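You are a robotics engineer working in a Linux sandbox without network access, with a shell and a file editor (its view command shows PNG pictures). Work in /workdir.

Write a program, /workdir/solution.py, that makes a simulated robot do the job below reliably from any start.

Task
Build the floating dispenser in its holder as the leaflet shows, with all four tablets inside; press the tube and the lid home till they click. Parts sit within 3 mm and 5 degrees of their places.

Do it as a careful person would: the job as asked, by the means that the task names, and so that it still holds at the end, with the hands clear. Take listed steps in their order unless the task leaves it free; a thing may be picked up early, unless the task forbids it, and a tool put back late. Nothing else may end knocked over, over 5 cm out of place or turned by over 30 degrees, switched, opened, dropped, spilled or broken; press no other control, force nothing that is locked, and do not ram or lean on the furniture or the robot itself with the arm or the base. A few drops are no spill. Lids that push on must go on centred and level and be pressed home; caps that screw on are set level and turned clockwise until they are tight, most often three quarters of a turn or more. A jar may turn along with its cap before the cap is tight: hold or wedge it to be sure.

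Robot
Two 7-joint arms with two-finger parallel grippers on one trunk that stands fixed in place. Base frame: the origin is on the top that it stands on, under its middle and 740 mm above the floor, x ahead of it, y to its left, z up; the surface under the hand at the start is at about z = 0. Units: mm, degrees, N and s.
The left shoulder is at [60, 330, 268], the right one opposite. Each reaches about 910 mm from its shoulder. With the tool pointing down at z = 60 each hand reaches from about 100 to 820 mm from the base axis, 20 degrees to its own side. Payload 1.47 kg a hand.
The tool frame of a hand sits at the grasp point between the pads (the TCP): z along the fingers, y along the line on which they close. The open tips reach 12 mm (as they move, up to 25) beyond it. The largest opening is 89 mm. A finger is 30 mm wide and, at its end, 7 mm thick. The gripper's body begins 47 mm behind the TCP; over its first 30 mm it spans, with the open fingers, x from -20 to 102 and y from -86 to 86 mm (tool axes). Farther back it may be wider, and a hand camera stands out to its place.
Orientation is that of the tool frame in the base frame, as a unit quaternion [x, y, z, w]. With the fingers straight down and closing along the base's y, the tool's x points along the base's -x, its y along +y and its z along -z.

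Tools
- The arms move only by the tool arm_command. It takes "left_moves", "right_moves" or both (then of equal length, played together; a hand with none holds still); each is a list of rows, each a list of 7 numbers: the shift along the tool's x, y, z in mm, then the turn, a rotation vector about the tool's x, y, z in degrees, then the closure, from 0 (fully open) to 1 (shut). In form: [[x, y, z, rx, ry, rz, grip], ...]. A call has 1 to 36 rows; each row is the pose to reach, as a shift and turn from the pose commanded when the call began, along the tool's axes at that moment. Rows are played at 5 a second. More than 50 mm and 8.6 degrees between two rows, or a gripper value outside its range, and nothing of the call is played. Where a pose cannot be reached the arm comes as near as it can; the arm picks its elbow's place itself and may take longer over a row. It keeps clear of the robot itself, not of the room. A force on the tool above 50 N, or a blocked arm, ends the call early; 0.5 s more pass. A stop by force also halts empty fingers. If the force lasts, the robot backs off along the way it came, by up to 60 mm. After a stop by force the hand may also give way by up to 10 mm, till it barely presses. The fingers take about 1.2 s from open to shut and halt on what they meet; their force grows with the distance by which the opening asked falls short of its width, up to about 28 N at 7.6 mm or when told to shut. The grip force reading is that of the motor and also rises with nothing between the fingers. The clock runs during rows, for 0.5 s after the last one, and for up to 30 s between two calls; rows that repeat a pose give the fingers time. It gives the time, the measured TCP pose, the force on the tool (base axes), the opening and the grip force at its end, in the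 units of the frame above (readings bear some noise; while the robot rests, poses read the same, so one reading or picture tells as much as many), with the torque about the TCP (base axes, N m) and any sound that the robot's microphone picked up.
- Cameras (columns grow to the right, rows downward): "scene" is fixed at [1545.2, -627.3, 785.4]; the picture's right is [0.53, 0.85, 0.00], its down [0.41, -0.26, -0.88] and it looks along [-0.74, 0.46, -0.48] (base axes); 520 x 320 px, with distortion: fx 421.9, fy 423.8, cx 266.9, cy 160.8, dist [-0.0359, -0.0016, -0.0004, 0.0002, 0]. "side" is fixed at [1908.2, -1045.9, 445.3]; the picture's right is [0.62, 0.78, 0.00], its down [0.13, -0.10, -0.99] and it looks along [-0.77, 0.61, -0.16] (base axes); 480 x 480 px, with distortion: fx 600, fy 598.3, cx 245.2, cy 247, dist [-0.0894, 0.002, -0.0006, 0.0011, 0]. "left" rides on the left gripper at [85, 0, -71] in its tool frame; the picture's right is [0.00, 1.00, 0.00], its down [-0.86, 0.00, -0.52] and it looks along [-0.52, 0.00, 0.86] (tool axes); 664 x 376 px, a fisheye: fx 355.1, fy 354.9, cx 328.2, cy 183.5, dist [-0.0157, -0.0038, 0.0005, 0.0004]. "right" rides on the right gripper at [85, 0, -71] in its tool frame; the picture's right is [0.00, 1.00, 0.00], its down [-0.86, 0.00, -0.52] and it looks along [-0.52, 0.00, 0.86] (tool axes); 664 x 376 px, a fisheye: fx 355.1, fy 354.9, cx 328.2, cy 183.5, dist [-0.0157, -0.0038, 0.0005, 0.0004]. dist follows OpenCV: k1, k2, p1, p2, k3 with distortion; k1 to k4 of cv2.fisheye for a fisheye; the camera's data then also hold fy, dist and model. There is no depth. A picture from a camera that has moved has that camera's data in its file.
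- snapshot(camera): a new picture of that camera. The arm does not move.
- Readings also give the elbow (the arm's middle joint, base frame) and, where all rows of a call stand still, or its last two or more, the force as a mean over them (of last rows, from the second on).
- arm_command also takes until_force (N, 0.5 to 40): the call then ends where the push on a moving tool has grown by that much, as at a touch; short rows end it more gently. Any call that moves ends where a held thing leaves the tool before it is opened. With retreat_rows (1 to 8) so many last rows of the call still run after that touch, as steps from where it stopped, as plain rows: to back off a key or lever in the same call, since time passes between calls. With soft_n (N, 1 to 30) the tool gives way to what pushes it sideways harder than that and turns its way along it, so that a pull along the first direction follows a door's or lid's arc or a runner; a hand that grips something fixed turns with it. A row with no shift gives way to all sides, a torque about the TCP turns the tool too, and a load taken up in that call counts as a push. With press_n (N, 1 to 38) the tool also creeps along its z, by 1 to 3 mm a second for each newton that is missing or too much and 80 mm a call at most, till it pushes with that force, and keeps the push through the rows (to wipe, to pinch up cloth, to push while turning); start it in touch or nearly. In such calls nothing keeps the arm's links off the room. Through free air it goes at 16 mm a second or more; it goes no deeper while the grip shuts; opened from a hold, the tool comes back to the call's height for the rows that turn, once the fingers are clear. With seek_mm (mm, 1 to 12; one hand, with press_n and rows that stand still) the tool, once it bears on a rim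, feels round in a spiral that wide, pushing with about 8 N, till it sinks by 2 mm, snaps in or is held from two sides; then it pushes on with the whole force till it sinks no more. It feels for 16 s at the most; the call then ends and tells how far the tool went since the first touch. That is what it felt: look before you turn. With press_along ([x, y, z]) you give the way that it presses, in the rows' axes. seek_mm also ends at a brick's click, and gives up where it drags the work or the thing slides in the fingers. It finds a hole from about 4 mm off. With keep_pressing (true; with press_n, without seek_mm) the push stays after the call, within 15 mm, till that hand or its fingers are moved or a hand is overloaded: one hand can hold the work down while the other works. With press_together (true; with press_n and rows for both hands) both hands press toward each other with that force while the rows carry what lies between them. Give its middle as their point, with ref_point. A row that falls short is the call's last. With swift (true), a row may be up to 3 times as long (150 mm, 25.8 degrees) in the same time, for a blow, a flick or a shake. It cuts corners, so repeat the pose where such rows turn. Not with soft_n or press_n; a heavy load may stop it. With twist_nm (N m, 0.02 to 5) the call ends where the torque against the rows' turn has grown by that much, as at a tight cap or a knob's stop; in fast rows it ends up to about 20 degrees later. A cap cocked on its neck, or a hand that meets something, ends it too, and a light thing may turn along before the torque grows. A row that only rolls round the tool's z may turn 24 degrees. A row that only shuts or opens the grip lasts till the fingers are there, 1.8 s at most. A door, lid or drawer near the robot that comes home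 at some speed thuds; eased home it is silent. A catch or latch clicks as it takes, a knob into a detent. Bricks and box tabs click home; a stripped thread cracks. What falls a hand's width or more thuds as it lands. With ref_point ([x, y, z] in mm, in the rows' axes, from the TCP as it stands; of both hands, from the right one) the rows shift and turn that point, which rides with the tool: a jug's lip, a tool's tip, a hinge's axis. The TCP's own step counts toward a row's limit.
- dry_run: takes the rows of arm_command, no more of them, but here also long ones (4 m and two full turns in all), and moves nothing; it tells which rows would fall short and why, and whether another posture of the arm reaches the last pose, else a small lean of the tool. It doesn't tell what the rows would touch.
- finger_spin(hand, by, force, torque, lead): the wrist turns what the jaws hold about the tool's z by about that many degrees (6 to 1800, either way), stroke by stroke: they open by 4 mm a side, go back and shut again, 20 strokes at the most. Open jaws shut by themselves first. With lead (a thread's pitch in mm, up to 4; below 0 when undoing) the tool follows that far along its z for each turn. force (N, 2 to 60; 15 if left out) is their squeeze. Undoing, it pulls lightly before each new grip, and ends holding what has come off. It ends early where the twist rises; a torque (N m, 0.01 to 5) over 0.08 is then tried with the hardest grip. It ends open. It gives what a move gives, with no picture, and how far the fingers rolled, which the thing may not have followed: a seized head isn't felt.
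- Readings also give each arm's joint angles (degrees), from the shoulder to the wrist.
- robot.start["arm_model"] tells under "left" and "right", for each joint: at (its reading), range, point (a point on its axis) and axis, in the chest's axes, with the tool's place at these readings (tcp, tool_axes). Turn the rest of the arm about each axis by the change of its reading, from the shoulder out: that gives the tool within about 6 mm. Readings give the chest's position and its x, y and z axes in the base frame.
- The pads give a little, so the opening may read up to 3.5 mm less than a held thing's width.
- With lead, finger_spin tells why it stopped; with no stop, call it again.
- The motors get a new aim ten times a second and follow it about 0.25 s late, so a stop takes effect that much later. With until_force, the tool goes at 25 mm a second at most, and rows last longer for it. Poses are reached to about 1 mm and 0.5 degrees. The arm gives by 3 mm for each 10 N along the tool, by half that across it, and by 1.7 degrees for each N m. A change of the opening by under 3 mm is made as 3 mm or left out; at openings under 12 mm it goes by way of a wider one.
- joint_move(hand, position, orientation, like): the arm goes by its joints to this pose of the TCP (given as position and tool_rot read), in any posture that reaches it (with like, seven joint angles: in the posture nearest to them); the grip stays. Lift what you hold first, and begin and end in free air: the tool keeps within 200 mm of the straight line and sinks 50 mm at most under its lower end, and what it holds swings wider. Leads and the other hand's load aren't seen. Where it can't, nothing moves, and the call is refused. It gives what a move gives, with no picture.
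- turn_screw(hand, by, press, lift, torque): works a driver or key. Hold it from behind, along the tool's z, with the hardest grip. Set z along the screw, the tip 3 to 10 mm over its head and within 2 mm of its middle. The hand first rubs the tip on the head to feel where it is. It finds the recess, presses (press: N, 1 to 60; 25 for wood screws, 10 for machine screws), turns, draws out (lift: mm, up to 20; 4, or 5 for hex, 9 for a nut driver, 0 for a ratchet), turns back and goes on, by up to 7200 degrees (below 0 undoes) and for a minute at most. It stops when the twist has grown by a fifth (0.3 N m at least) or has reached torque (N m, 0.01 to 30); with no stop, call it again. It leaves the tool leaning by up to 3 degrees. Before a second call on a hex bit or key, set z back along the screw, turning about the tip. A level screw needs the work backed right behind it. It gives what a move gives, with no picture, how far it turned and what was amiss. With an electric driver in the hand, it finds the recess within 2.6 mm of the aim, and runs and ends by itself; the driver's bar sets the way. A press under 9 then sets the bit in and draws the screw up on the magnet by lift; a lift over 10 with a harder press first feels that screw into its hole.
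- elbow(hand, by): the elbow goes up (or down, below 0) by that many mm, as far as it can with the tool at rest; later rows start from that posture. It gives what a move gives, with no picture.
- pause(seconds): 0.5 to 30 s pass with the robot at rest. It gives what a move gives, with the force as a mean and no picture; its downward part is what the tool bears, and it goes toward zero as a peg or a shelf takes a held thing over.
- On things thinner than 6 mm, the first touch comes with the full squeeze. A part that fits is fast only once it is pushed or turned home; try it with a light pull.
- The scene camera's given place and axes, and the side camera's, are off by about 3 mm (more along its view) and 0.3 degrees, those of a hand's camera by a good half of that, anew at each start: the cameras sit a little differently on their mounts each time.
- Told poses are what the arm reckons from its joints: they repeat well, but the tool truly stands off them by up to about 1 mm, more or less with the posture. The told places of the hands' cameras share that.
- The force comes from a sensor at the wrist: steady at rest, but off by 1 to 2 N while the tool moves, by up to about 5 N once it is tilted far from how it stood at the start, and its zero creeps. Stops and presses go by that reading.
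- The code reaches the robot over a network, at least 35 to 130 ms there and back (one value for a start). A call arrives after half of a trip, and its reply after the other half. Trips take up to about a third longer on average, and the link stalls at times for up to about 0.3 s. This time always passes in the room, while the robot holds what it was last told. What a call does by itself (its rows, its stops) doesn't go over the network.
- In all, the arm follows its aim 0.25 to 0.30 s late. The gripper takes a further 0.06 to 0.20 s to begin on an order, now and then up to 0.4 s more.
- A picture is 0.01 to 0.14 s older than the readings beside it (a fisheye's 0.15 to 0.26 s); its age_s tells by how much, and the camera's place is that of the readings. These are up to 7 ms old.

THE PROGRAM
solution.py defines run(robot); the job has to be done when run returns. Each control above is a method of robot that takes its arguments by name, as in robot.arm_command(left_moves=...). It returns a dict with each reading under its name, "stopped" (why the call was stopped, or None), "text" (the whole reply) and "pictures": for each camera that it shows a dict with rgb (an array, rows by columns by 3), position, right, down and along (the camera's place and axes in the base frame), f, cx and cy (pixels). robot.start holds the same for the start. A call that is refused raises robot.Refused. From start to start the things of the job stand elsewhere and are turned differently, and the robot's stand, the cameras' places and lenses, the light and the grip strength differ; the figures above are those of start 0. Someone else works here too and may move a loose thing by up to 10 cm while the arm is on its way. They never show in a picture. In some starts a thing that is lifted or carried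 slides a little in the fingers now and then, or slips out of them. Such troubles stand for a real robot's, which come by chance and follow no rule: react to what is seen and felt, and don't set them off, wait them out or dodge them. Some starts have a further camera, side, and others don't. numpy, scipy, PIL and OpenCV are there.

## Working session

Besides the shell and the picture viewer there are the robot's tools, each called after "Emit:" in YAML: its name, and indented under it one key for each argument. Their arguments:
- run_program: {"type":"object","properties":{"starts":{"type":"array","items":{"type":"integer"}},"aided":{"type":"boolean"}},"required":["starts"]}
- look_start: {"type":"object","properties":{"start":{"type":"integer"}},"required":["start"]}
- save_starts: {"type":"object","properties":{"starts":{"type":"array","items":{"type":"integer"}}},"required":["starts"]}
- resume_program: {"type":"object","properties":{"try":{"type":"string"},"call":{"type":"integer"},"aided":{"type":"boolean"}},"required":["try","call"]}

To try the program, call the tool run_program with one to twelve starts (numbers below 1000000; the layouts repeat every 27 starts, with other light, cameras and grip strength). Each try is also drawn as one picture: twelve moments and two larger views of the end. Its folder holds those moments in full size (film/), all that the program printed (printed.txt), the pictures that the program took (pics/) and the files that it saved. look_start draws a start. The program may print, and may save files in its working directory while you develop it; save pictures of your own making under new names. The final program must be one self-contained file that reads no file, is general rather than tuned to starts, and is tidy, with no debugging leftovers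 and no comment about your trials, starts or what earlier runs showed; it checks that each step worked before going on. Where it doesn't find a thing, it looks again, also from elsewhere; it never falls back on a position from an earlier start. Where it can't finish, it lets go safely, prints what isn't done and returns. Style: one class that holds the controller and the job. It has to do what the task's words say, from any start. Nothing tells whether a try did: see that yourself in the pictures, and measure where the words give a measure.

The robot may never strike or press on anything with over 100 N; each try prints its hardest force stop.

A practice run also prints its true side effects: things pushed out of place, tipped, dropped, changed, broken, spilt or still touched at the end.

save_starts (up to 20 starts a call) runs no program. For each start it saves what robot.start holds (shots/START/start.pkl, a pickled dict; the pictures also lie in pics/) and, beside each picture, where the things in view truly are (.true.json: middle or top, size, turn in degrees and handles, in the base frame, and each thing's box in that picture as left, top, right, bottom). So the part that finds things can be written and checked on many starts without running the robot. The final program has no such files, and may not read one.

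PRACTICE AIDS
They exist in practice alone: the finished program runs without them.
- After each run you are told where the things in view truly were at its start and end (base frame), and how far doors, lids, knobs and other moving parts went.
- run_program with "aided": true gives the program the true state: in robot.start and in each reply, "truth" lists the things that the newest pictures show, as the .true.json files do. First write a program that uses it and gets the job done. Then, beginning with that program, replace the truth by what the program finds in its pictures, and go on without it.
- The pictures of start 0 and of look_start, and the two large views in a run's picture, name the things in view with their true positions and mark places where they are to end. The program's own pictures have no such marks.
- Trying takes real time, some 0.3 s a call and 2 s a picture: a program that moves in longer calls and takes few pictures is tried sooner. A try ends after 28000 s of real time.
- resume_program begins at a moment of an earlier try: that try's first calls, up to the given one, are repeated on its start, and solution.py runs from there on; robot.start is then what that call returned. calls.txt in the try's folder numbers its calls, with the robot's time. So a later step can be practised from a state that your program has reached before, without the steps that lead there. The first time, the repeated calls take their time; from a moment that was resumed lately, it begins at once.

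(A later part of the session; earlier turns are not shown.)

```bash
cd /workdir && sed -n 420,700p src/60_job.py
```

```text
                each.centre, each.axis = fit.centre, fit.axis
                each.pointing = fit.axis if each.kind in OPEN_END else each.pointing
                return each
        self.forget(*near)
        return None

    def measure_held(self, hand):
        """Measures how the part sits in the fingers; tells whether that worked."""
        view, (pos, rot) = self.look(hand), self.pose(hand)

        def fitted(guess, doubt):
            twists = twists_along(rot, (0, 3.0 * doubt), (2, 3.0 * doubt), (4, 5.0 * doubt), (1, 0.7), (3, 0.5))
            return fit_edges([view], in_base(guess, pos, rot), twists, 3)

        best = fitted(self.held, 1)
        if best.support < 0.55:
            wider = fitted(self.held, 3)
            best = wider if wider.support > max(best.support + 0.1, 0.42) else best
        if best.support < 0.4 and best.kind == "tube":
            guesses = [swung(self.held, angle, slide) for angle in range(-150, 151, 15) for slide in (0, 18)]
            widest = max((fitted(guess, 2) for guess in guesses), key=lambda each: (each.support - 0.3) * each.edges)
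            best = widest if widest.support > 0.5 and widest.edges > 100 else best
        self.debug("held", best.kind, in_tool(best, pos, rot).centre, in_tool(best, pos, rot).centre - self.held.centre, righting_tilt(in_tool(best, pos, rot)), best.support, self.width(hand), self.pics)
        if best.support > 0.3:
            self.held = in_tool(best, pos, rot)
        return best.support > 0.3

    def inspect(self, hand):
        """Looks down on the assembly and measures where its axis stands. Tells whether that
        worked and, if its newest part is unchecked, whether that is in its place."""
        top = max(self.built, key=top_of)
        point = np.array([*top.centre[:2], top_of(top)])
        self.opening[hand] = FULL_OPENING
        for _, pos, rot in islice(self.viewpoints(point, 135, (-15, 0), 17, [hand]), 0, 12, 4):
            self.travel(hand, pos, rot)
            view = self.look(hand)
            fit = fit_from_above(view, top)
            newest = thing(self.built[-1].kind, [*fit.centre[:2], self.built[-1].centre[2]])
            self.debug("inspect", hand, top.kind, fit.centre, fit.support, self.built[-1].kind, len(self.built), self.pics, is_seated(view, newest), *([float(stack_height(view, newest) - top_of(newest)), np.array(tints([view], newest))] if newest.kind == "tablet" else []))
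            if fit.support > 0.45 and (not self.unchecked or is_seated(view, newest)):
                self.sockets[hand] = fit.centre[:2]
                for part in self.built:
                    part.centre[:2] = fit.centre[:2]
                return True
        return False

    def find_axis(self, hand):
        """Has a hand measure where the next part is to go."""
        if not self.built:
            self.calibrate(hand)
        elif not self.inspect(hand):
            raise Setback("the dispenser is not seen as it should be")

    # ---- planning ------------------------------------------------------------------------------
    def grasp_place(self, part, rot, lowest):
        """Where the TCP goes to take a part. Where room is short, the fingers stay above the plate and
        the flat parts while they take a lying sleeve or tube."""
        high = self.slack >= 20 and is_lying(part) and part.kind in ("sleeve", "tube")
        return grasp_position(part, rot, lowest, PARTS["lid"].height + 3.5 if high else 3.0)

    def grasps(self, part, lowest, hands, attitudes, without=(), penalty=lambda rot: 0.0):
        """The ways (cost, hand, orientation) to take a part, the best first. For a part that is
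        only thought to be there, `without` names the real one."""
        options, opening = [], min(PARTS[part.kind].width + FINGER_ROOM, FULL_OPENING)
        for hand in hands:
            for rot in attitudes:
                pos = self.grasp_place(part, rot, lowest)
                above = hover_position(part, pos, rot)
                if not 150 < np.linalg.norm((pos - 230 * rot[:, 2] - self.chains[hand].points[0])[:2]) < 760:
                    continue
                line = [(place, rot) for place in np.linspace(above, pos, 5)]
                gap = min(self.hand_gaps(hand, line, opening, without=[part, *without]).min(),
                          self.hand_gaps(hand, line[-1:], PARTS[part.kind].width, without=[part, *without]).min() + 1.5)
                if gap > 3 and (rot[2, 2] < -0.999 or is_clear(
                        self.hand_gaps(hand, line, opening, in_tool(part, pos, rot), [part, *without]), 3)):
                    cost = self.effort(hand, above, rot) + max(0.0, 16 - gap) / 3 + penalty(rot)
                    options.append((cost, hand, pos, rot, [above]))
        return ((cost, hand, rot) for cost, hand, _, rot, _ in self.workable(options, now=not without))

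    def direct_grasp(self, part, without=()):
        """The best way to take an upright part from straight above, or None."""
        attitudes = [attitude(yaw) for yaw in range(0, 360, 10) if slant(part.axis) < 20]
        hands = [hand for hand in HANDS if hand in self.calibrated]
        return next(self.grasps(part, PARTS[part.kind].grip, hands, attitudes, without), None)

    def shifting_grasps(self, part, goal, without=()):
        """The ways to take a part so that it can be left with its axis slanting by `goal`."""
        yaws = [yaw for yaw in heading(part.axis) + np.arange(0, 360, 10 if self.slack else 20)
                if abs(level(yaw + 90) @ part.axis) < 0.12]
        tilts, step = {}, (10 if is_lying(part) else 14) // (2 if self.slack else 1)
        for rot in (attitude(yaw, tilt) for yaw in yaws for tilt in range(-70, 71, step)):
            tilts[rot.tobytes()] = (rot, yaw_and_tilt(rot)[1], righting_tilt(in_tool(part, part.centre, rot), goal))
        return self.grasps(
            part, shifting_grip(part), HANDS, [rot for rot, _, last in tilts.values() if abs(last) < 88], without,
            lambda rot: sum((tilt / 35) ** 2 for tilt in tilts[rot.tobytes()][1:]))

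    def free_spots(self, place, radius, without):
        """Places with room for a part and the fingers round it, the nearest and roomiest first."""
        cells = np.array([[*cell, 10.0] for cell in GROUND[::5, ::5].reshape(-1, 2)])
        gap = np.min([distance(cells) for distance in self.obstacles(HANDS[0], without)], axis=0) - radius
        reach = np.array([np.linalg.norm((cells - chain.points[0])[:, :2], axis=1) for chain in self.chains.values()])
        cost = (np.linalg.norm(cells - place, axis=1) + 4 * np.maximum(70 - gap, 0)
                + 3 * np.maximum(abs(reach - 450) - 130, 0).min(0) + 4 * np.maximum(240 - cells[:, 0], 0)
                + 4 * np.maximum(200 - np.linalg.norm(cells[:, :2] - self.holder[:2], axis=1), 0)
                + sum(300 * (np.linalg.norm((cells - pos)[:, :2], axis=1) < 110) for _, pos, _ in self.barred))
        spots = []
        for index in np.argsort(cost):
            if gap[index] > 30 and self.is_open_table(cells[index], radius + 40) and all(
                    np.linalg.norm(cells[index] - spot) > 70 for spot in spots):
                spots.append(cells[index])
                yield cells[index]

    def resting_place(self, hand, held, goal, part):
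        """Where a hand can leave a part that it holds, or will hold, as `held`, the axis slanting by
        `goal`, for the work to go on from there: (the part's middle, the tool's yaw), or None."""
        shape, tilt, lying = PARTS[held.kind], righting_tilt(held, goal), 45 < goal < 135
        radius = max(shape.radius, shape.height / 2 * lying)
        opening = min(shape.width + FINGER_ROOM, FULL_OPENING)
        for spot in islice(self.free_spots(part.centre, radius, [part]), 14):
            options = []
            for yaw in range(0, 360, 20):
                rot = attitude(yaw, tilt)
                axis = rot @ held.axis
                left = thing(held.kind, resting(held.kind, spot, heading(axis) if lying else None).centre, axis)
                pos = left.centre - rot @ held.centre
                ends = [pos + UP * LIFT, hover_position(left, pos, rot)]
                line = [(place, rot) for end in ends for place in np.linspace(end, pos, 4)]
                gap = self.hand_gaps(hand, line, opening, without=[part]).min()
                if gap > 4:
                    options.append((self.effort(hand, ends[0], rot) + max(0.0, 25 - gap) / 4, hand, pos, rot, ends, left, yaw))
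            for *_, left, yaw in islice(self.workable(options, now=held is self.held), 5 if lying else 1):
                if goal > 135 or (next(self.shifting_grasps(left, 0.0, [part]), None) if lying
                                  else self.direct_grasp(left, [part])):
                    return left.centre, yaw
        return None

    def rearrangement(self, part):
        """How a part that can't be built in as it rests gets nearer to that:
        (hand, orientation to take it with, slant to leave it at), or None."""
        lying = lying_slant(part.kind)
        for goal in (0.0, lying) if is_lying(part) else (0.0,) if slant(part.axis) < 45 else (lying, 180.0):
            for _, hand, rot in islice(self.shifting_grasps(part, goal), 8):
                held = in_tool(part, self.grasp_place(part, rot, shifting_grip(part)), rot)
                if self.resting_place(hand, held, goal, part):
                    return hand, rot, goal
        return None

    def seat(self, hand, kind):
        """A part as it is to sit in the dispenser, by a hand's own measure of its axis."""
        shape = PARTS[kind]
        below = sum(part.kind == kind for part in self.built) * shape.height
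        return thing(kind, [*self.sockets.get(hand, self.holder[:2]), shape.seat + below + shape.height / 2])

    def mouth(self):
        return max([SOCKET_TOP, *map(top_of, self.built)])

    def holding_pose(self, centre, yaw, goal=0.0):
        """The tool's pose that brings the held part to a place, its axis slanting by `goal`."""
        rot = attitude(yaw, righting_tilt(self.held, goal))
        return centre - rot @ self.held.centre, rot

    def insertion_yaw(self, hand):
        """The best yaw of the tool for building the held part in."""
        shape, seat, options = PARTS[self.held.kind], self.seat(hand, self.held.kind), []
        for yaw in range(0, 360, 15):
            pos, rot = self.holding_pose(seat.centre, yaw)
            above = pos + UP * (self.mouth() + 30 - foot_of(seat))
            pos[2] = max(pos[2], self.mouth() + tip_reach(shape.width) - 15) if seat.kind in DROPPED_IN else pos[2]
            gap = self.hand_gaps(hand, [(above, rot), (pos, rot)], shape.width + 16, None, ["plate", "socket", *self.built]).min()
            if gap > 8:
                options.append((self.effort(hand, above, rot) + max(0.0, 30 - gap) / 10, hand, pos, rot, [above], yaw))
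        for *_, yaw in self.workable(options):
            return yaw
        raise Cramped("the holder is out of this hand's reach")

    # ---- handling ------------------------------------------------------------------------------
    def approach(self, hand, part, rot, lowest):
        self.focus, self.opening[hand] = part.centre.copy(), min(PARTS[part.kind].width + FINGER_ROOM, FULL_OPENING)
        self.travel(hand, hover_position(part, self.grasp_place(part, rot, lowest), rot), rot)

    def take(self, hand, part, rot, lowest, kind):
        """Looks at a part on the table from above it, takes it and lifts it."""
        self.approach(hand, part, rot, lowest)
        seen = self.locate(hand, part)
        if seen is None or np.linalg.norm(seen.centre - part.centre) > 14 or seen.axis @ part.axis < 0.97 \
                or not any(seen is each for each in self.candidates(kind)):
            raise Setback(f"the {kind} is not where or as it was seen")
        if is_lying(seen):
            rot = turn([0, 0, wrap(heading(seen.axis) - heading(part.axis))]) @ rot
        target = thing(kind, [*seen.centre[:2], rest_height(kind, is_lying(seen))], seen.axis)
        self.lift(hand, seen, target, rot, lowest)

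    def lift(self, hand, seen, target, rot, lowest):
        """Closes the fingers on a part that was `seen` and is taken for `target`, and lifts it."""
        kind, shape, pos = target.kind, PARTS[target.kind], self.grasp_place(target, rot, lowest)
        above = hover_position(seen, pos, rot)
        self.straight(hand, above, rot)
        if self.feel(hand, pos, 6.0) and np.linalg.norm(self.pose(hand)[0] - pos) > 2.5:
            self.barred.append((hand, pos, rot))
            self.straight(hand, above)
            raise Setback(f"the fingers met something on the way to the {kind}")
        self.set_fingers(hand, 0.0)
        width = self.width(hand)
        self.debug("grip", kind, width, self.readings[hand + "_grasp_force"], self.pose(hand)[0] - pos)
        if abs(width - shape.width + 0.7) > 3.2 or (kind == "ballast" and width > WIDEST_BALLAST):
            if kind == "ballast" and abs(width - PARTS["tablet"].width) < 1.6:
                seen.tints = [1.0] * 99
            self.set_fingers(hand, shape.width + FINGER_ROOM)
            self.straight(hand, above)
            raise Setback(f"the fingers closed to {width:.1f} mm, which is no {kind}")
        self.forget(seen)
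        self.held = in_tool(target, *self.pose(hand))
        self.held.centre[1], self.held.axis = 0.0, unit(self.held.axis * [1, 0, 1])
        self.straight(hand, above, step=25)
        self.measure_held(hand)

    def release(self, hand, room):
        width, self.held = PARTS[self.held.kind].width, None
        self.set_fingers(hand, width + room)

    def put_down(self, hand, goal):
        """Leaves the held part on a free spot, its axis slanting by `goal`."""
        place = self.resting_place(hand, self.held, goal, in_base(self.held, *self.pose(hand)))
        if place is None:
            raise Cramped(f"there is no room to put the {self.held.kind} down")
        pos, rot = self.holding_pose(*place, goal)
        self.travel(hand, pos + UP * LIFT, rot)
        self.measure_held(hand)
        pos, rot = self.holding_pose(*place, goal)
        if np.linalg.norm(turn_between(self.pose(hand)[1], rot)) > 25:
            raise Setback(f"the {self.held.kind} has swung in the fingers")
        self.straight(hand, pos + UP * (LIFT - 10), rot)
        touched = self.feel(hand, pos - 12 * UP, 4.0)
        self.debug("put", self.held.kind, touched, self.pose(hand)[0] - pos, goal)
        if not touched or self.pose(hand)[0][2] > pos[2] + 10:
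            self.barred.append((hand, pos, rot))
            raise Setback(f"the {self.held.kind} did not come down on the table")
        part = in_base(self.held, *self.pose(hand))
        self.release(hand, FINGER_ROOM)
        self.focus = part.centre
        self.loose.append(thing(LOOKS_LIKE.get(part.kind, part.kind), place[0], part.axis, view=None, match=1.0, pointing=part.axis,
                                tints=[float(part.kind == "tablet")] * 3))
        self.straight(hand, hover_position(part, *self.pose(hand)), step=20)

    def fetch(self, kind):
        """Takes a part of a kind upright into a hand, after standing it up or shifting it if need be."""
        for _ in range(5):
            self.search(kind)
            parts = self.candidates(kind)
            options = [(*grasp, part) for part in parts for grasp in [self.direct_grasp(part)] if grasp]
            if options:
                _, hand, rot, part = min(options, key=lambda each: each[0] + 5 * (each[3].match < 0.68))
                if hand in self.sockets:
                    self.take(hand, part, rot, PARTS[kind].grip, kind)
                    return hand
                self.find_axis(hand)
                continue
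            part = self.study(min(parts, key=lambda each: np.linalg.norm(each.centre[:2] - self.holder[:2])))
            if part is None or self.direct_grasp(part):
                continue
            if not self.shift(part) and not any(self.shift(other) for other in self.blockers(part)):
                self.forget(*[part] * (self.slack == MOST_SLACK))
                raise Cramped(f"the {kind} can't be taken where it is")
        raise Setback(f"the {kind} did not come to hand")

    def blockers(self, part):
        """The loose parts without which another one could be taken."""
        return (other for other in self.loose if other is not part and np.linalg.norm(other.centre - part.centre) < 140
                and next(self.shifting_grasps(part, 0.0, [part, other]), None))

    def shift(self, part):
        """Leaves a loose part on a free spot, upright or nearer to that; tells whether there was a way."""
        plan = self.rearrangement(part)
        if plan:
            hand, rot, goal = plan
            is_ballast = len(self.built) <= BUILD_ORDER.index("ballast") and any(
                part is each for each in self.candidates("ballast"))
            self.take(hand, part, rot, shifting_grip(part), "ballast" if is_ballast else part.kind)
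            self.put_down(hand, goal)
        return plan is not None
```

```bash
cd /workdir && sed -n 700,960p src/60_job.py
```

```text
    def retrieve(self, kind):
        """Takes a part that has fallen onto the holder or the dispenser to a free spot."""
        part = self.search_holder(kind)
        if part is None:
            return
        offset = part.centre - self.seat(self.active, kind).centre
        if np.linalg.norm(offset[:2]) < 10 if kind in DROPPED_IN else np.linalg.norm(offset) < 4:
            return self.count_in(self.active)
        self.forget(*(each for each in self.loose if np.linalg.norm(each.centre - part.centre) < 30))
        plan = self.rearrangement(part)
        if plan is None:
            raise Cramped(f"the fallen {kind} can't be taken where it is")
        hand, rot, goal = plan
        self.approach(hand, part, rot, shifting_grip(part))
        seen = fit_freely([*part.views, self.look(hand)], part, 0.3)
        self.debug("refit", seen.centre, seen.axis, seen.support, self.pics)
        self.lift(hand, seen, seen, rot, shifting_grip(part))
        self.put_down(hand, goal)

    def clear_way(self, kind):
        """Shifts those parts that the next one, once it is in, would leave the hands no room to take."""
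        for later in BUILD_ORDER[len(self.built) + 1:]:
            self.search(later)
            near = [part for part in self.candidates(later) if np.linalg.norm(part.centre[:2] - self.holder[:2]) < 220]
            self.built.append(self.seat(HANDS[0], kind))
            cramped = [part for part in near if not self.direct_grasp(part, [part])]
            self.built.pop()
            for part in cramped:
                if self.shift(part):
                    break

    def study(self, part):
        """Takes a good look at a part; gives it as now known, or None if it is not there."""
        self.focus = part.centre.copy()
        across = [yaw for yaw in range(0, 360, 15) if abs(level(yaw) @ part.axis) < 0.8]
        for hand, pos, rot in self.viewpoints(part.centre, 250, (0, 15, 30, -20), 22, yaws=across):
            self.opening[hand] = FULL_OPENING
            self.travel(hand, pos, rot)
            return self.locate(hand, part)
        self.forget(part)
        return None

    def insert(self, hand):
        """Lowers the held part onto its seat, or as far as the fingers go with a part that is dropped in."""
        kind, yaw = self.held.kind, self.insertion_yaw(hand)
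        shape, seat = PARTS[kind], self.seat(hand, kind)
        over = seat.centre + UP * (self.mouth() - foot_of(seat))
        self.travel(hand, *self.holding_pose(over + 30 * UP, yaw))
        for _ in range(3):
            if not self.measure_held(hand) or abs(righting_tilt(self.held)) > 12:
                raise Setback(f"the {kind} sits badly in the fingers")
            pos, rot = self.holding_pose(over + 8 * UP, yaw)
            self.straight(hand, pos, rot, step=15)
            self.settle(hand, pos, rot)
            pos = self.holding_pose(seat.centre, yaw)[0]
            if kind in DROPPED_IN:
                pos[2] = self.mouth() + tip_reach(shape.width)
            self.feel(hand, pos - 6 * UP, 3.0 if kind in DROPPED_IN else 5.0)
            self.debug("down", kind, self.pose(hand)[0] - pos, self.readings[hand + "_wrist_force"], self.readings["stopped"] is not None)
            if self.pose(hand)[0][2] > pos[2] + 4:
                self.play(hand, [self.pose(hand)] * 3, press_n=8, seek_mm=3)
                self.debug("seek", kind, self.pose(hand)[0] - pos, self.readings[hand + "_wrist_force"], self.readings["stopped"], self.readings["text"].splitlines()[-2][:200])
                self.ease_off(hand)
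            if self.pose(hand)[0][2] < pos[2] + 4:
                return
            self.straight(hand, [*self.pose(hand)[0][:2], self.holding_pose(over, yaw)[0][2] + 20], step=15)
        raise Setback(f"the {kind} does not go in")

    def ease_off(self, hand):
        self.play(hand, [self.pose(hand)] * 5, press_n=2)
        self.debug("eased", self.pose(hand)[0], self.readings[hand + "_wrist_force"], self.clicked)

    def press(self, hand, kind):
        """Presses straight down, harder each time, till a click is heard, and eases off."""
        for force in PRESS_FORCES[kind]:
            if not self.clicked:
                self.play(hand, [self.pose(hand)] * 5, press_n=force)
                self.debug("press", force, self.pose(hand)[0], self.readings[hand + "_wrist_force"], self.clicked)
        self.ease_off(hand)

    def press_from_above(self, hand, part):
        """Presses a part home with the finger tips."""
        pos = part.centre + UP * (PARTS[part.kind].height / 2 + tip_reach(PRESSING_OPENING))
        attitudes = [attitude(yaw) for yaw in range(0, 360, 15)]
        for _, _, rot in islice(self.grasps(part, PARTS[part.kind].height, [hand], attitudes, self.built), 1):
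            self.opening[hand] = PRESSING_OPENING
            self.travel(hand, pos + 40 * UP, rot)
            self.settle(hand, pos + 20 * UP, rot)
            if self.feel(hand, pos - 5 * UP, 5.0):
                self.press(hand, part.kind)
            self.straight(hand, pos + 50 * UP, step=20)

    def tip_over_ballast(self, hand):
        """If the camera shows the ballast on its edge, tips it over with one finger inside the sleeve.
        Tells whether it tried."""
        view = self.look(hand)
        sleeve = fit_from_above(view, self.built[0])
        disc = fit_on_edge(view, sleeve)
        self.debug("edge", sleeve.centre, disc.centre, heading(disc.axis), disc.support, self.pics)
        side = disc.axis * np.copysign(1.0, (sleeve.centre - disc.centre) @ disc.axis)
        pos = sleeve.centre * [1, 1, 0] + side * (TIPPING_START + TIPPING_OPENING / 2)
        pos[2] = disc.centre[2] + 8 + tip_reach(TIPPING_OPENING)
        options = [(self.effort(hand, pos, rot), hand, pos, rot, [pos + 70 * UP])
                   for rot in (attitude(heading(side) + each) for each in (-90, 90))
                   if disc.support > 0.4 and self.hand_gaps(hand, [(pos, rot)], TIPPING_OPENING, None, self.built).min() > 3]
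        for _, _, _, rot, _ in self.workable(options):
            self.opening[hand] = TIPPING_OPENING
            self.travel(hand, pos + 70 * UP, rot)
            self.settle(hand, pos + 38 * UP - 5 * side, rot)
            for aim in (pos + 14 * UP - 5 * side, pos + 14 * UP, pos, pos - TIPPING_STROKE * side):
                self.feel(hand, aim, 6.0)
                self.debug("tip", self.pose(hand)[0] - aim, self.readings[hand + "_wrist_force"], self.readings["stopped"] is not None)
                if np.linalg.norm(self.pose(hand)[0] - aim) > 5:
                    break
            self.straight(hand, [*(pos - TIPPING_STROKE / 2 * side)[:2], self.pose(hand)[0][2] + 10], step=10)
            self.straight(hand, self.pose(hand)[0] + 60 * UP, step=20)
            return True
        return False

    def build_in(self, hand):
        """Puts the held part into the dispenser and presses it home if it is one that clicks."""
        kind = self.held.kind
        self.insert(hand)
        if kind in PRESS_FORCES:
            self.press(hand, kind)
        if kind in DROPPED_IN:
            self.straight(hand, self.pose(hand)[0] + 1.2 * UP)
        self.count_in(hand)
        self.release(hand, 8.0 if kind in DROPPED_IN else 16.0)
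        self.straight(hand, [*self.pose(hand)[0][:2], self.mouth() + 55], step=20)

    def count_in(self, hand):
        """Takes the next part to be in the dispenser, until that hand has checked it."""
        self.built.append(self.seat(hand, BUILD_ORDER[len(self.built)]))
        self.sockets, self.unchecked = {}, hand

    def check(self, hand):
        """Makes sure that the newest part is in its place and has clicked if it should."""
        part = self.built[-1]
        seated = self.inspect(hand)
        for _ in range(3):
            if not seated and part.kind == "ballast" and self.tip_over_ballast(hand):
                seated = self.inspect(hand)
        if not seated:
            self.unchecked, self.focus = None, self.built.pop().centre * [1, 1, 0]
            raise Setback(f"the {part.kind} is not seen in its place")
        for _ in range(2):
            if part.kind in PRESS_FORCES and not self.clicked:
                self.press_from_above(hand, part)
                self.sockets = {}
        if part.kind in PRESS_FORCES and not self.clicked:
            self.silent.append(part.kind)
        self.note(f"the {part.kind} is in")
        self.unchecked, self.clicked, self.setbacks, self.slack = None, False, 0, 0.0

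    def back_off(self, hand):
        """Draws a hand up into free air; each setback in a row tries it in another direction."""
        pos, rot = self.pose(hand)
        shoulder = min((chain.points[0] for chain in self.chains.values()), key=lambda each: np.linalg.norm(each - pos))
        way = UP + (-rot[:, 2], 0.0, level(heading(pos - shoulder)))[(self.setbacks - 1) % 3]
        floor = LOOSE_TOP
        if np.linalg.norm(pos[:2] - self.holder[:2]) < 120:
            way, floor = UP - rot[:, 2], self.mouth()
        balls = np.vstack([hand_balls(self.width(hand))[0]] + ([part_balls(self.held)] if self.held else []))
        rise = floor + 20 - placed_balls(balls, pos, rot)[:, 2].min()
        self.straight(hand, pos + way / way[2] * max(rise, 0.0), step=20)

    def recover(self):
        """Gets the active hand empty and into free air after a setback."""
        hand = self.active
        if hand is None:
            return
        if self.held and self.width(hand) < PARTS[self.held.kind].width - 6:
            kind, self.focus, self.held = self.held.kind, self.pose(hand)[0] * [1, 1, 0], None
            if np.linalg.norm(self.focus[:2] - self.holder[:2]) < 90 and kind == BUILD_ORDER[len(self.built)]:
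                self.count_in(hand)
        if self.held is None:
            self.opening[hand] = max(self.width(hand), self.opening[hand], 30.0)
        self.back_off(hand)
        if self.setbacks % 3 == 2:
            self.park(hand)
        if self.held:
            self.sockets = {}
            self.put_down(hand, self.resting_slant(hand))

    def resting_slant(self, hand):
        """The slant of the held part's axis at which it is easiest to put down, upright if that can be."""
        part = in_base(self.held, *self.pose(hand))
        goals = [goal for goal in (0.0, lying_slant(part.kind), 180.0) if abs(righting_tilt(self.held, goal)) < 88]
        return next((goal for goal in goals if self.resting_place(hand, self.held, goal, part)), 0.0)

    def let_go(self):
        """Leaves the hands empty and out of the way; a part that can't be taken elsewhere is lowered where it is."""
        for attempt in range(6):
            self.setbacks = attempt + 1
            try:
                if self.held and attempt >= 3:
                    self.feel(self.active, self.pose(self.active)[0] * [1, 1, 0], 4.0)
                    self.release(self.active, FINGER_ROOM)
                self.recover()
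                if self.active:
                    self.park(self.active)
                return
            except (Setback, self.robot.Refused) as setback:
                self.note(f"setback: {setback}")

    # ---- the whole job -------------------------------------------------------------------------
    def advance(self):
        """Builds the next part in."""
        if self.setbacks:
            self.recover()
        for hand in HANDS:
            if hand not in self.calibrated and not self.built:
                self.calibrate(hand)
        if not self.unchecked:
            near_holder = np.linalg.norm(self.focus[:2] - self.holder[:2]) < 125
            self.retrieving = self.setbacks > 0 and near_holder and not self.clicked and not self.retrieving
            if self.retrieving:
                self.retrieve(BUILD_ORDER[len(self.built)])
                self.retrieving = False
        if not self.unchecked:
            kind = BUILD_ORDER[len(self.built)]
            if kind in ("tube", "float") and self.setbacks < 3:
                self.clear_way(kind)
            self.build_in(self.fetch(kind))
        self.check(self.unchecked)

    def run(self):
        try:
            self.survey()
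            while self.unchecked or len(self.built) < len(BUILD_ORDER):
                try:
                    self.advance()
                except (Setback, self.robot.Refused) as setback:
                    self.note(f"setback: {setback}")
                    self.setbacks += 1
                    self.slack = min(self.slack + 10 * isinstance(setback, Cramped), MOST_SLACK)
                    if self.setbacks > MOST_SETBACKS:
                        raise
        except (Setback, self.robot.Refused) as setback:
            print(f"Stopped: {setback}.")
        undone = [f"the {kind} is not in" for kind in BUILD_ORDER[len(self.built) - bool(self.unchecked):]]
        undone += [f"the {kind} did not click" for kind in self.silent]
        self.let_go()
        print("Not done: " + "; ".join(undone) + "." if undone else "Done: the dispenser is built.")


def run(robot):
    DispenserBuilder(robot).run()
```

```bash
cd /workdir && cat src/10_head.py src/20_parts.py
```

```text
"""Builds the floating dispenser in its holder, in the leaflet's order: flow sleeve, ballast
weight, tablet tube (pressed home), four tablets, float, lid (pressed home).

Units are mm, degrees and N; positions are in the robot's base frame unless told otherwise.
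"""
from itertools import islice
from types import SimpleNamespace

import cv2
import numpy as np
from scipy import ndimage
from scipy.optimize import least_squares
from scipy.spatial.transform import Rotation

# ------------------------------------------------------------------------------------------
# The robot
# ------------------------------------------------------------------------------------------
HANDS = ("left", "right")
SIDE = {"left": 1, "right": -1}
OTHER = {"left": "right", "right": "left"}
UP = np.array([0.0, 0.0, 1.0])
TOOL_DOWN = np.diag([-1.0, 1.0, -1.0])
FULL_OPENING = 89.0
CAMERA_PLACE = np.array([85.0, 0.0, -71.0])
CAMERA_PITCH = 31.1
ROW_SHIFT, ROW_TURN, CALL_ROWS = 42.0, 8.0, 21
STRAIGHTEST_ELBOW = 42.0
PEDESTAL_RADIUS = 78.0
SURVEY_POSES = (((400, 170, 410), 0), ((250, 190, 375), -31), ((400, 170, 410), 20), ((330, 120, 470), -10))


def turn(vector):
    """Rotation matrix of a rotation vector in degrees."""
    return Rotation.from_rotvec(vector, degrees=True).as_matrix()


def turn_between(first, second):
    """Rotation vector, in the base frame, that takes one orientation to another."""
    return Rotation.from_matrix(second @ first.T).as_rotvec(degrees=True)


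def unit(vector):
    return vector / (np.linalg.norm(vector, axis=-1, keepdims=True) + 1e-12)


def wrap(angle):
    return (angle + 180.0) % 360.0 - 180.0


def heading(vector):
    return np.degrees(np.arctan2(vector[1], vector[0]))


def level(angle):
    """Horizontal unit vector with the given heading."""
    return np.array([np.cos(np.radians(angle)), np.sin(np.radians(angle)), 0.0])


def slant(axis):
    """Angle between a unit vector and the vertical."""
    return np.degrees(np.arccos(np.clip(axis[2], -1.0, 1.0)))


def attitude(yaw, tilt=0.0):
    """Tool orientation whose camera faces `yaw` and whose fingers lean by `tilt` that way."""
    return turn([0, 0, yaw]) @ turn([0, -tilt, 0]) @ TOOL_DOWN


def yaw_and_tilt(rot):
    yaw = heading(rot[:, 1]) - 90.0
    return yaw, np.degrees(np.arctan2(rot[:, 2] @ level(yaw), -rot[2, 2]))


def frame_along(axis):
    """Any orientation whose z is the given axis."""
    first = unit(np.cross([0.0, 1.0, 0.0] if abs(axis[1]) < 0.9 else [1.0, 0.0, 0.0], axis))
    return np.column_stack([first, np.cross(axis, first), axis])


def tip_reach(opening):
    """How far the finger tips stand beyond the TCP; the fingers swing on 55 mm links."""
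    return np.sqrt(55.0 ** 2 - (opening / 2 - 9.0) ** 2) - 30.0


# ------------------------------------------------------------------------------------------
# The parts
# ------------------------------------------------------------------------------------------
def round_part(colour, section, rims, walls, outline, core, **more):
    """A body of revolution. `section` is its (radius, height) polygon, `rims` are the circles
    that show as edges, `walls` its cylinders (radius, from, to); the circles `outline` bound its
    patch of colour from outside and `core` from inside. Heights are kept from the part's middle."""
    section = np.array(section, float)
    radius, height = section.max(0)
    solid = np.zeros((int(height * 4) + 9, int(radius * 4) + 9), np.uint8)
    cv2.fillPoly(solid, [np.round(section * 4 + [0, 4]).astype(np.int32)], 1)
    solid = cv2.erode(solid, np.ones((5, 5), np.uint8))
    middle = np.array([0.0, height / 2])
    return SimpleNamespace(
        colour=colour, radius=radius, height=height, solid=solid,
        rims=np.array(rims, float) - middle, outline=np.array(outline, float) - middle,
        core=np.array(core, float) - middle,
        walls=np.array(walls, float).reshape(-1, 3) - [0.0, height / 2, height / 2], **more)


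# width: where it is gripped; grip: height of the finger tips over its foot for building it in;
# lowest: the same for shifting or turning it; seat: height of its foot in the finished dispenser.
PARTS = {
    "sleeve": round_part(
        "blue",
        [(0, 0), (25, 0), (26, 1), (26, 58), (23.5, 58), (23.5, 18), (18, 18), (18, 4), (0, 4)],
        rims=[(25.8, 58), (23.5, 58), (25.6, 0.6)], walls=[(26, 2, 56)],
        outline=[(25.6, 0.5), (26, 58)], core=[(25.6, 0.5), (26, 58)],
        width=52.0, grip=36.0, lowest=25.0, seat=12.0),
    "ballast": round_part(
        "pale", [(0, 0), (15.5, 0), (17, 1.5), (17, 11.5), (15.5, 13), (0, 13)],
        rims=[(15.4, 13), (17, 1.5)], walls=[],
        outline=[(17, 2), (17, 12)], core=[(16, 0.5), (16, 12.5)],
        width=34.0, grip=4.5, lowest=3.0, seat=16.5),
    "tube": round_part(
        "pale",
        [(0, 0), (20.5, 0), (22.2, 2), (22.2, 69.5), (28, 69.5), (28, 73.5), (22.2, 73.5),
         (22.2, 125), (20.1, 125), (20.1, 3.5), (0, 3.5)],
        rims=[(20.7, 125), (28, 73.5), (28, 70), (22, 1.5)],
        walls=[(22.2, 4, 68), (22.2, 76, 123)],
        outline=[(21.5, 0.5), (28, 69.5), (28, 73.5), (22.2, 125)], core=[(21.5, 1), (22.2, 125)],
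        width=44.4, grip=76.0, lowest=76.0, seat=30.5),
    "tablet": round_part(
        "pale", [(0, 0), (15.8, 0), (18, 2.3), (18, 13.7), (15.8, 16), (0, 16)],
        rims=[(16, 16), (18, 13.7), (18, 2.3), (16, 0)], walls=[(18, 4, 12)],
        outline=[(17.5, 4), (17.5, 15)], core=[(16.5, 0.5), (16.5, 15.5)],
        width=36.0, grip=7.0, lowest=3.0, seat=34.0),
    "float": round_part(
        "pale",
        [(22.5, 0), (50, 0), (68.4, 9), (68.4, 14), (60, 19), (27.8, 25), (27.8, 38), (22.5, 38)],
        rims=[(27.7, 37.7), (22.5, 37.7), (67.6, 14)], walls=[],
        outline=[(68, 14), (27.8, 38)], core=[(66, 15)],
        width=55.6, grip=27.0, lowest=26.5, seat=104.0),
    "lid": round_part(
        "blue", [(22.7, 0), (26.4, 0), (26.4, 16), (25.4, 17), (0, 17), (0, 13), (22.7, 13)],
        rims=[(26.2, 16.4), (26.2, 0.5), (22.7, 0)], walls=[(26.4, 4, 13)],
        outline=[(26.3, 0.5), (26.3, 16.4)], core=[(26.3, 0.5), (26.3, 16.4)],
        width=52.8, grip=5.0, lowest=3.0, seat=142.5),
}
# What shows from above once a part is built in: its edges, and a circle on its upper face.
TOP_RIMS = {"sleeve": [(25.8, 58), (23.5, 58)], "tube": [(22.2, 125), (20.1, 125)], "float": [(68.2, 14)],
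            "lid": [(26.2, 16.4)]}
TOP_FACES = {"sleeve": (24.7, 58), "ballast": (9, 13), "tube": (21.1, 125), "float": (45, 21.8), "lid": (14, 17)}
BUILD_ORDER = ("sleeve", "ballast", "tube", "tablet", "tablet", "tablet", "tablet", "float", "lid")
LOOKS_LIKE = {"ballast": "tablet"}
OPEN_END = {"sleeve": 1, "lid": -1}
DROPPED_IN = ("ballast", "tablet")
PRESS_FORCES = {"tube": (16, 22, 28, 34), "lid": (12, 16, 20)}
PRESSING_OPENING = 35.0
TIPPING_OPENING, TIPPING_START, TIPPING_STROKE = 50.0, 16.5, 21.0
WIDEST_BALLAST = 34.4
FINGER_ROOM = 24.0
TUBE_REST_SLANT = 85.0
TUBE_REST_HEIGHT = 27.3
TINT_LIMIT = 0.33
LOOSE_TOP, LIFT = 60.0, 75.0
MOST_SETBACKS, MOST_SLACK = 18, 30.0

PLATE_HALF, PLATE_TOP = 55.0, 12.0
BOLT_OFFSET, BOLT_RADIUS, BOLT_TOP = 42.9, 7.0, 14.5
SOCKET_RADIUS, SOCKET_TOP = 33.5, 34.0
LEAFLET_HALF, LEAFLET_DEPTH, LEAFLET_TOP, LEAFLET_LEAN = 210.0, 193.0, 265.0, 27.0
WALL_GAP = 10.0


def thing(kind, centre, axis=UP, **more):
    return SimpleNamespace(kind=kind, centre=np.array(centre, float), axis=np.array(axis, float), **more)


def seen_from_above(kind):
    """A part's shape with only those edges that show once it is built in."""
    shape = PARTS[kind]
    return SimpleNamespace(**{**vars(shape), "rims": np.array(TOP_RIMS[kind]) - [0.0, shape.height / 2], "walls": []})


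def top_of(part):
    return part.centre[2] + PARTS[part.kind].height / 2


def foot_of(part):
    return part.centre[2] - PARTS[part.kind].height / 2


def circles(radii_and_heights, count):
    """Points and tangents on circles round the z axis."""
    angle = np.linspace(0, 2 * np.pi, count, endpoint=False)
    radius, height = np.asarray(radii_and_heights, float).T[:, :, None]
    points = np.stack([radius * np.cos(angle), radius * np.sin(angle), height + 0 * angle], -1)
    tangents = np.broadcast_to(np.stack([-np.sin(angle), np.cos(angle), 0 * angle], -1), points.shape)
    return points.reshape(-1, 3), tangents.reshape(-1, 3)


def visible_edges(shape, centre, axis, eye):
    """Points and tangents on those edges of a part that can be seen from `eye`."""
    frame = frame_along(axis)
    eye = (eye - centre) @ frame
    points, tangents = ([each] for each in circles(shape.rims, 72))
    for radius, low, high in shape.walls:
        away = np.hypot(eye[0], eye[1])
        if away > 1.2 * radius:
            heights = np.arange(low, high, 2.5)
            for side in (-1, 1):
                foot = radius * level(heading(eye) + side * np.degrees(np.arccos(radius / away)))
                points.append(foot + heights[:, None] * UP)
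                tangents.append(np.tile(UP, (len(heights), 1)))
    points, tangents = np.vstack(points), np.vstack(tangents)
    steps = np.arange(0.5, np.hypot(2 * shape.radius, shape.height), 1.0)
    sight = points[:, None] + unit(eye - points)[:, None] * steps[:, None]
    rows = np.clip((sight[..., 2] + shape.height / 2) * 4 + 4.5, 0, shape.solid.shape[0] - 1)
    columns = np.minimum(np.hypot(sight[..., 0], sight[..., 1]) * 4 + 0.5, shape.solid.shape[1] - 1)
    seen = ~shape.solid[rows.astype(int), columns.astype(int)].any(1)
    return points[seen] @ frame.T + centre, tangents[seen] @ frame.T


def bolt_places(holder):
    """The four bolt heads of a holder given as (x, y, yaw)."""
    return np.array([[holder[0], holder[1], BOLT_TOP] + np.sqrt(2) * BOLT_OFFSET * level(holder[2] + angle)
                     for angle in (45, 135, 225, 315)])
```

```bash
cd /workdir && cat src/30_vision.py
```

```text
# ------------------------------------------------------------------------------------------
# Cameras
# ------------------------------------------------------------------------------------------
def make_view(picture, opening=None):
    """A picture with its camera. For a hand camera, `opening` is that of the fingers."""
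    left, _, right = np.linalg.svd(np.array([picture["right"], picture["down"], picture["along"]], float))
    view = SimpleNamespace(
        rgb=np.asarray(picture["rgb"])[..., :3].astype(np.float32), pos=np.array(picture["position"], float),
        rot=left @ right, focal=np.array([picture["f"], picture.get("fy", picture["f"])], float),
        middle=np.array([picture["cx"], picture["cy"]], float), fisheye=picture.get("model") == "fisheye",
        dist=np.array(picture.get("dist", [0.0] * 5), float), opening=opening, masks=None)
    view.smooth = cv2.GaussianBlur(view.rgb, (0, 0), 0.7)
    if opening is not None:
        sin, cos = np.sin(np.radians(CAMERA_PITCH)), np.cos(np.radians(CAMERA_PITCH))
        view.tool_rot = view.rot.T @ np.array([[0, 1, 0], [-cos, 0, -sin], [-sin, 0, cos]])
        view.tool_pos = view.pos - view.tool_rot @ CAMERA_PLACE
    return view


def remounted(view, mount):
    """The view with its camera shifted and turned by `mount` (six numbers, camera axes)."""
    return SimpleNamespace(**{**vars(view), "pos": view.pos + mount[:3] @ view.rot, "rot": turn(mount[3:]) @ view.rot})


def distortion(view, value):
    square, k = value * value, view.dist
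    if view.fisheye:
        return 1 + square * (k[0] + square * (k[1] + square * (k[2] + square * k[3])))
    return 1 + square * (k[0] + square * k[1])


def project(view, points):
    """Pixels of points; those far off the camera's axis land well outside the picture."""
    local = (np.asarray(points, float) - view.pos) @ view.rot.T
    across = np.hypot(local[..., 0], local[..., 1]) + 1e-9
    angle = np.arctan2(across, local[..., 2])
    spread = np.minimum(angle, 1.5) if view.fisheye else np.tan(np.minimum(angle, 1.0))
    return local[..., :2] * (spread * distortion(view, spread) / across)[..., None] * view.focal + view.middle


def sight_lines(view, pixels):
    offset = (np.asarray(pixels, float) - view.middle) / view.focal
    radius = np.hypot(offset[..., 0], offset[..., 1]) + 1e-9
    spread = radius
    for _ in range(5):
        spread = radius / distortion(view, spread)
    angle = spread if view.fisheye else np.arctan(spread)
    return np.concatenate([offset * (np.sin(angle) / radius)[..., None], np.cos(angle)[..., None]], -1) @ view.rot


def at_height(view, pixels, height):
    """Where the sight lines of pixels meet a level plane."""
    lines = sight_lines(view, pixels)
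    return view.pos + lines * ((height - view.pos[2]) / np.minimum(lines[..., 2], -1e-3))[..., None]


def in_picture(view, pixels, margin=0.0):
    size = np.array(view.rgb.shape[1::-1]) - 1
    return ((pixels >= margin) & (pixels <= size - margin)).all(-1)


def sample(image, pixels):
    """Values of an image at a two-dimensional array of pixels."""
    pixels = pixels.astype(np.float32)
    return cv2.remap(image, pixels[..., 0], pixels[..., 1], cv2.INTER_LINEAR)


def finger_boxes(opening):
    """The fingers and their links as boxes (low corner, high corner) in the tool frame."""
    tip, half = tip_reach(opening), opening / 2
    one = [((-15, half, tip - 20), (15, half + 7, tip)),
           ((-15, half, tip - 52), (15, half + 14, tip - 18)),
           ((-15, half + 2, tip - 75), (15, half + 30, tip - 40))]
    return np.array(one + [((low[0], -high[1], low[2]), (high[0], -low[1], high[2])) for low, high in one], float)


def behind_fingers(view, points, margin=0.0):
    """Which points the fingers hide from the hand's camera."""
    if view.opening is None:
        return np.zeros(len(points), bool)
    eye = (view.pos - view.tool_pos) @ view.tool_rot
    lines = (points - view.pos) @ view.tool_rot + 1e-9
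    boxes = finger_boxes(view.opening) + np.array([-margin, margin])[:, None]
    cuts = (boxes[:, :, None, :] - eye) / lines
    enter, leave = cuts.min(1).max(-1), cuts.max(1).min(-1)
    return ((enter < leave) & (enter > 0) & (enter < 1)).any(0)


def colour_masks(view):
    """Sorts the pixels into table, blue, pale and dark by how they differ from the table's green."""
    if view.masks is None:
        logs = np.log(cv2.GaussianBlur(view.rgb, (0, 0), 1.3) + 4)
        green = 2 * logs[..., 1] - logs[..., 0] - logs[..., 2]
        blue = logs[..., 2] - logs[..., 1]
        light = np.log(view.smooth.mean(-1) + 4)
        usable = (blue < 0.05) & (light > 3.5)
        likely = usable & (green > np.percentile(green[usable], 85) - 0.1)
        strength = np.median(green[likely])
        green, blue, light = green - strength, blue - np.median(blue[likely]), light - np.median(light[likely])
        is_blue = (blue > 0.33) & (logs[..., 2] - logs[..., 0] > 0.3)
        is_table = (green > -0.4 * strength) & (light < 0.38) & ~is_blue
        rest = ~is_table & ~is_blue
        free = np.ones(light.shape, bool)
        if view.opening is not None:
            grid = np.stack(np.meshgrid(np.arange(0, light.shape[1], 4), np.arange(0, light.shape[0], 4)), -1)
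            hidden = behind_fingers(view, view.pos + 500 * sight_lines(view, grid).reshape(-1, 3), 0.8)
            free = ~np.kron(hidden.reshape(grid.shape[:2]), np.ones((4, 4), bool))[:light.shape[0], :light.shape[1]]
        view.masks = dict(table=is_table & free, blue=is_blue & free, pale=rest & (light > -0.05) & free,
                          dark=rest & (light <= -0.05) & free, free=free, green=1 + green / strength, light=light)
    return view.masks


# ------------------------------------------------------------------------------------------
# Measuring a part by its edges
# ------------------------------------------------------------------------------------------
def moved(part, twist):
    """The part shifted and turned about its middle by six numbers."""
    return thing(part.kind, part.centre + twist[:3], turn(twist[3:]) @ part.axis)


def edge_profiles(view, part, shape, twists, reach):
    """Edge strength across each visible edge of a part, and how far each twist shifts that edge."""
    points, tangents = visible_edges(shape, part.centre, part.axis, view.pos)
    pixels = project(view, points)
    keep = in_picture(view, pixels, 3) & ~behind_fingers(view, points, 0.3)
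    points, tangents, pixels = points[keep], tangents[keep], pixels[keep]
    offsets = np.arange(-reach, reach + 0.01, 0.5)
    if not len(points):
        return np.zeros((0, len(offsets))), np.zeros((0, len(twists)))
    along = unit(project(view, points + 0.1 * tangents) - pixels)
    normal = along[:, ::-1] * [1, -1]
    line = pixels[:, None] + normal[:, None] * offsets[:, None]
    colours = sum(sample(view.smooth, line + step * along[:, None]) for step in (-1.5, 0, 1.5)) / 3
    strength = np.linalg.norm(np.gradient(colours, 0.5, axis=1), axis=-1) * in_picture(view, line, 1)
    motions = twists[:, None, :3] + np.cross(np.radians(twists[:, None, 3:]), points - part.centre)
    shifts = ((project(view, points + 0.01 * motions) - pixels) * normal).sum(-1).T / 0.01
    return ndimage.gaussian_filter1d(strength, 0.8, axis=1), shifts


def fit_edges(views, part, twists, search=0, shape=None):
    """Fits a part's pose to the edges in some views. Each row of `twists` is one way in which it
    may be off, scaled to the expected size of that error; the first `search` of them are tried on
    a grid before the fine fit. The result's `support` is the share that was found of its `edges` in sight."""
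    shape, twists = shape or PARTS[part.kind], np.array(twists, float)
    amounts = np.zeros(len(twists))

    def profiles(reach):
        found = [edge_profiles(view, moved(part, amounts @ twists), shape, twists, reach) for view in views]
        return np.vstack([each[0] for each in found]), np.vstack([each[1] for each in found])

    for span in (2.0, 0.6) if search else ():
        strength, shifts = profiles(30)
        strength = ndimage.gaussian_filter1d(strength / (strength + 8), span, axis=1)
        grid = np.stack(np.meshgrid(*[np.linspace(-span, span, 21 if search > 2 else 41)] * search), -1)
        grid = grid.reshape(-1, search)
        columns = np.clip(np.round(grid @ shifts[:, :search].T * 2).astype(int) + 60, 0, 120)
        amounts[:search] += grid[strength[np.arange(len(strength)), columns].sum(1).argmax()]
    support = 0.0
    for reach in (3.0, 2.0, 2.0, 2.0):
        strength, shifts = profiles(reach)
        if len(strength) < 12:
            break
        rows, peak = np.arange(len(strength)), strength.argmax(1)
        inner = np.clip(peak, 1, strength.shape[1] - 2)
        before, top, after = (strength[rows, inner + step] for step in (-1, 0, 1))
        offset = (inner + np.clip((before - after) / (2 * (before - 2 * top + after) - 1e-6), -1, 1)) / 2 - reach
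        weight = (peak == inner) * np.clip((top - 1.5) / 5, 0, 1)
        step = np.zeros(len(twists))
        for _ in range(4):
            error = offset - shifts @ step
            robust = weight / (1 + (error / 0.6) ** 2) ** 2 if step.any() else weight
            step = np.linalg.solve((shifts.T * robust) @ shifts + np.eye(len(twists)),
                                   (shifts.T * robust) @ offset - amounts)
        amounts += step
        support = np.mean((weight > 0.2) & (abs(offset - shifts @ step) < 1.0))
    result = moved(part, amounts @ twists)
    result.support, result.edges = support, len(strength)
    return result


def twists_along(rot, *errors):
    """Rows for fit_edges from pairs (index of the shift or turn along the axes `rot`, its size)."""
    rows = np.zeros((len(errors), 6))
    for row, (index, size) in zip(rows, errors):
        row[index // 3 * 3:index // 3 * 3 + 3] = size * rot[:, index % 3]
    return rows
```

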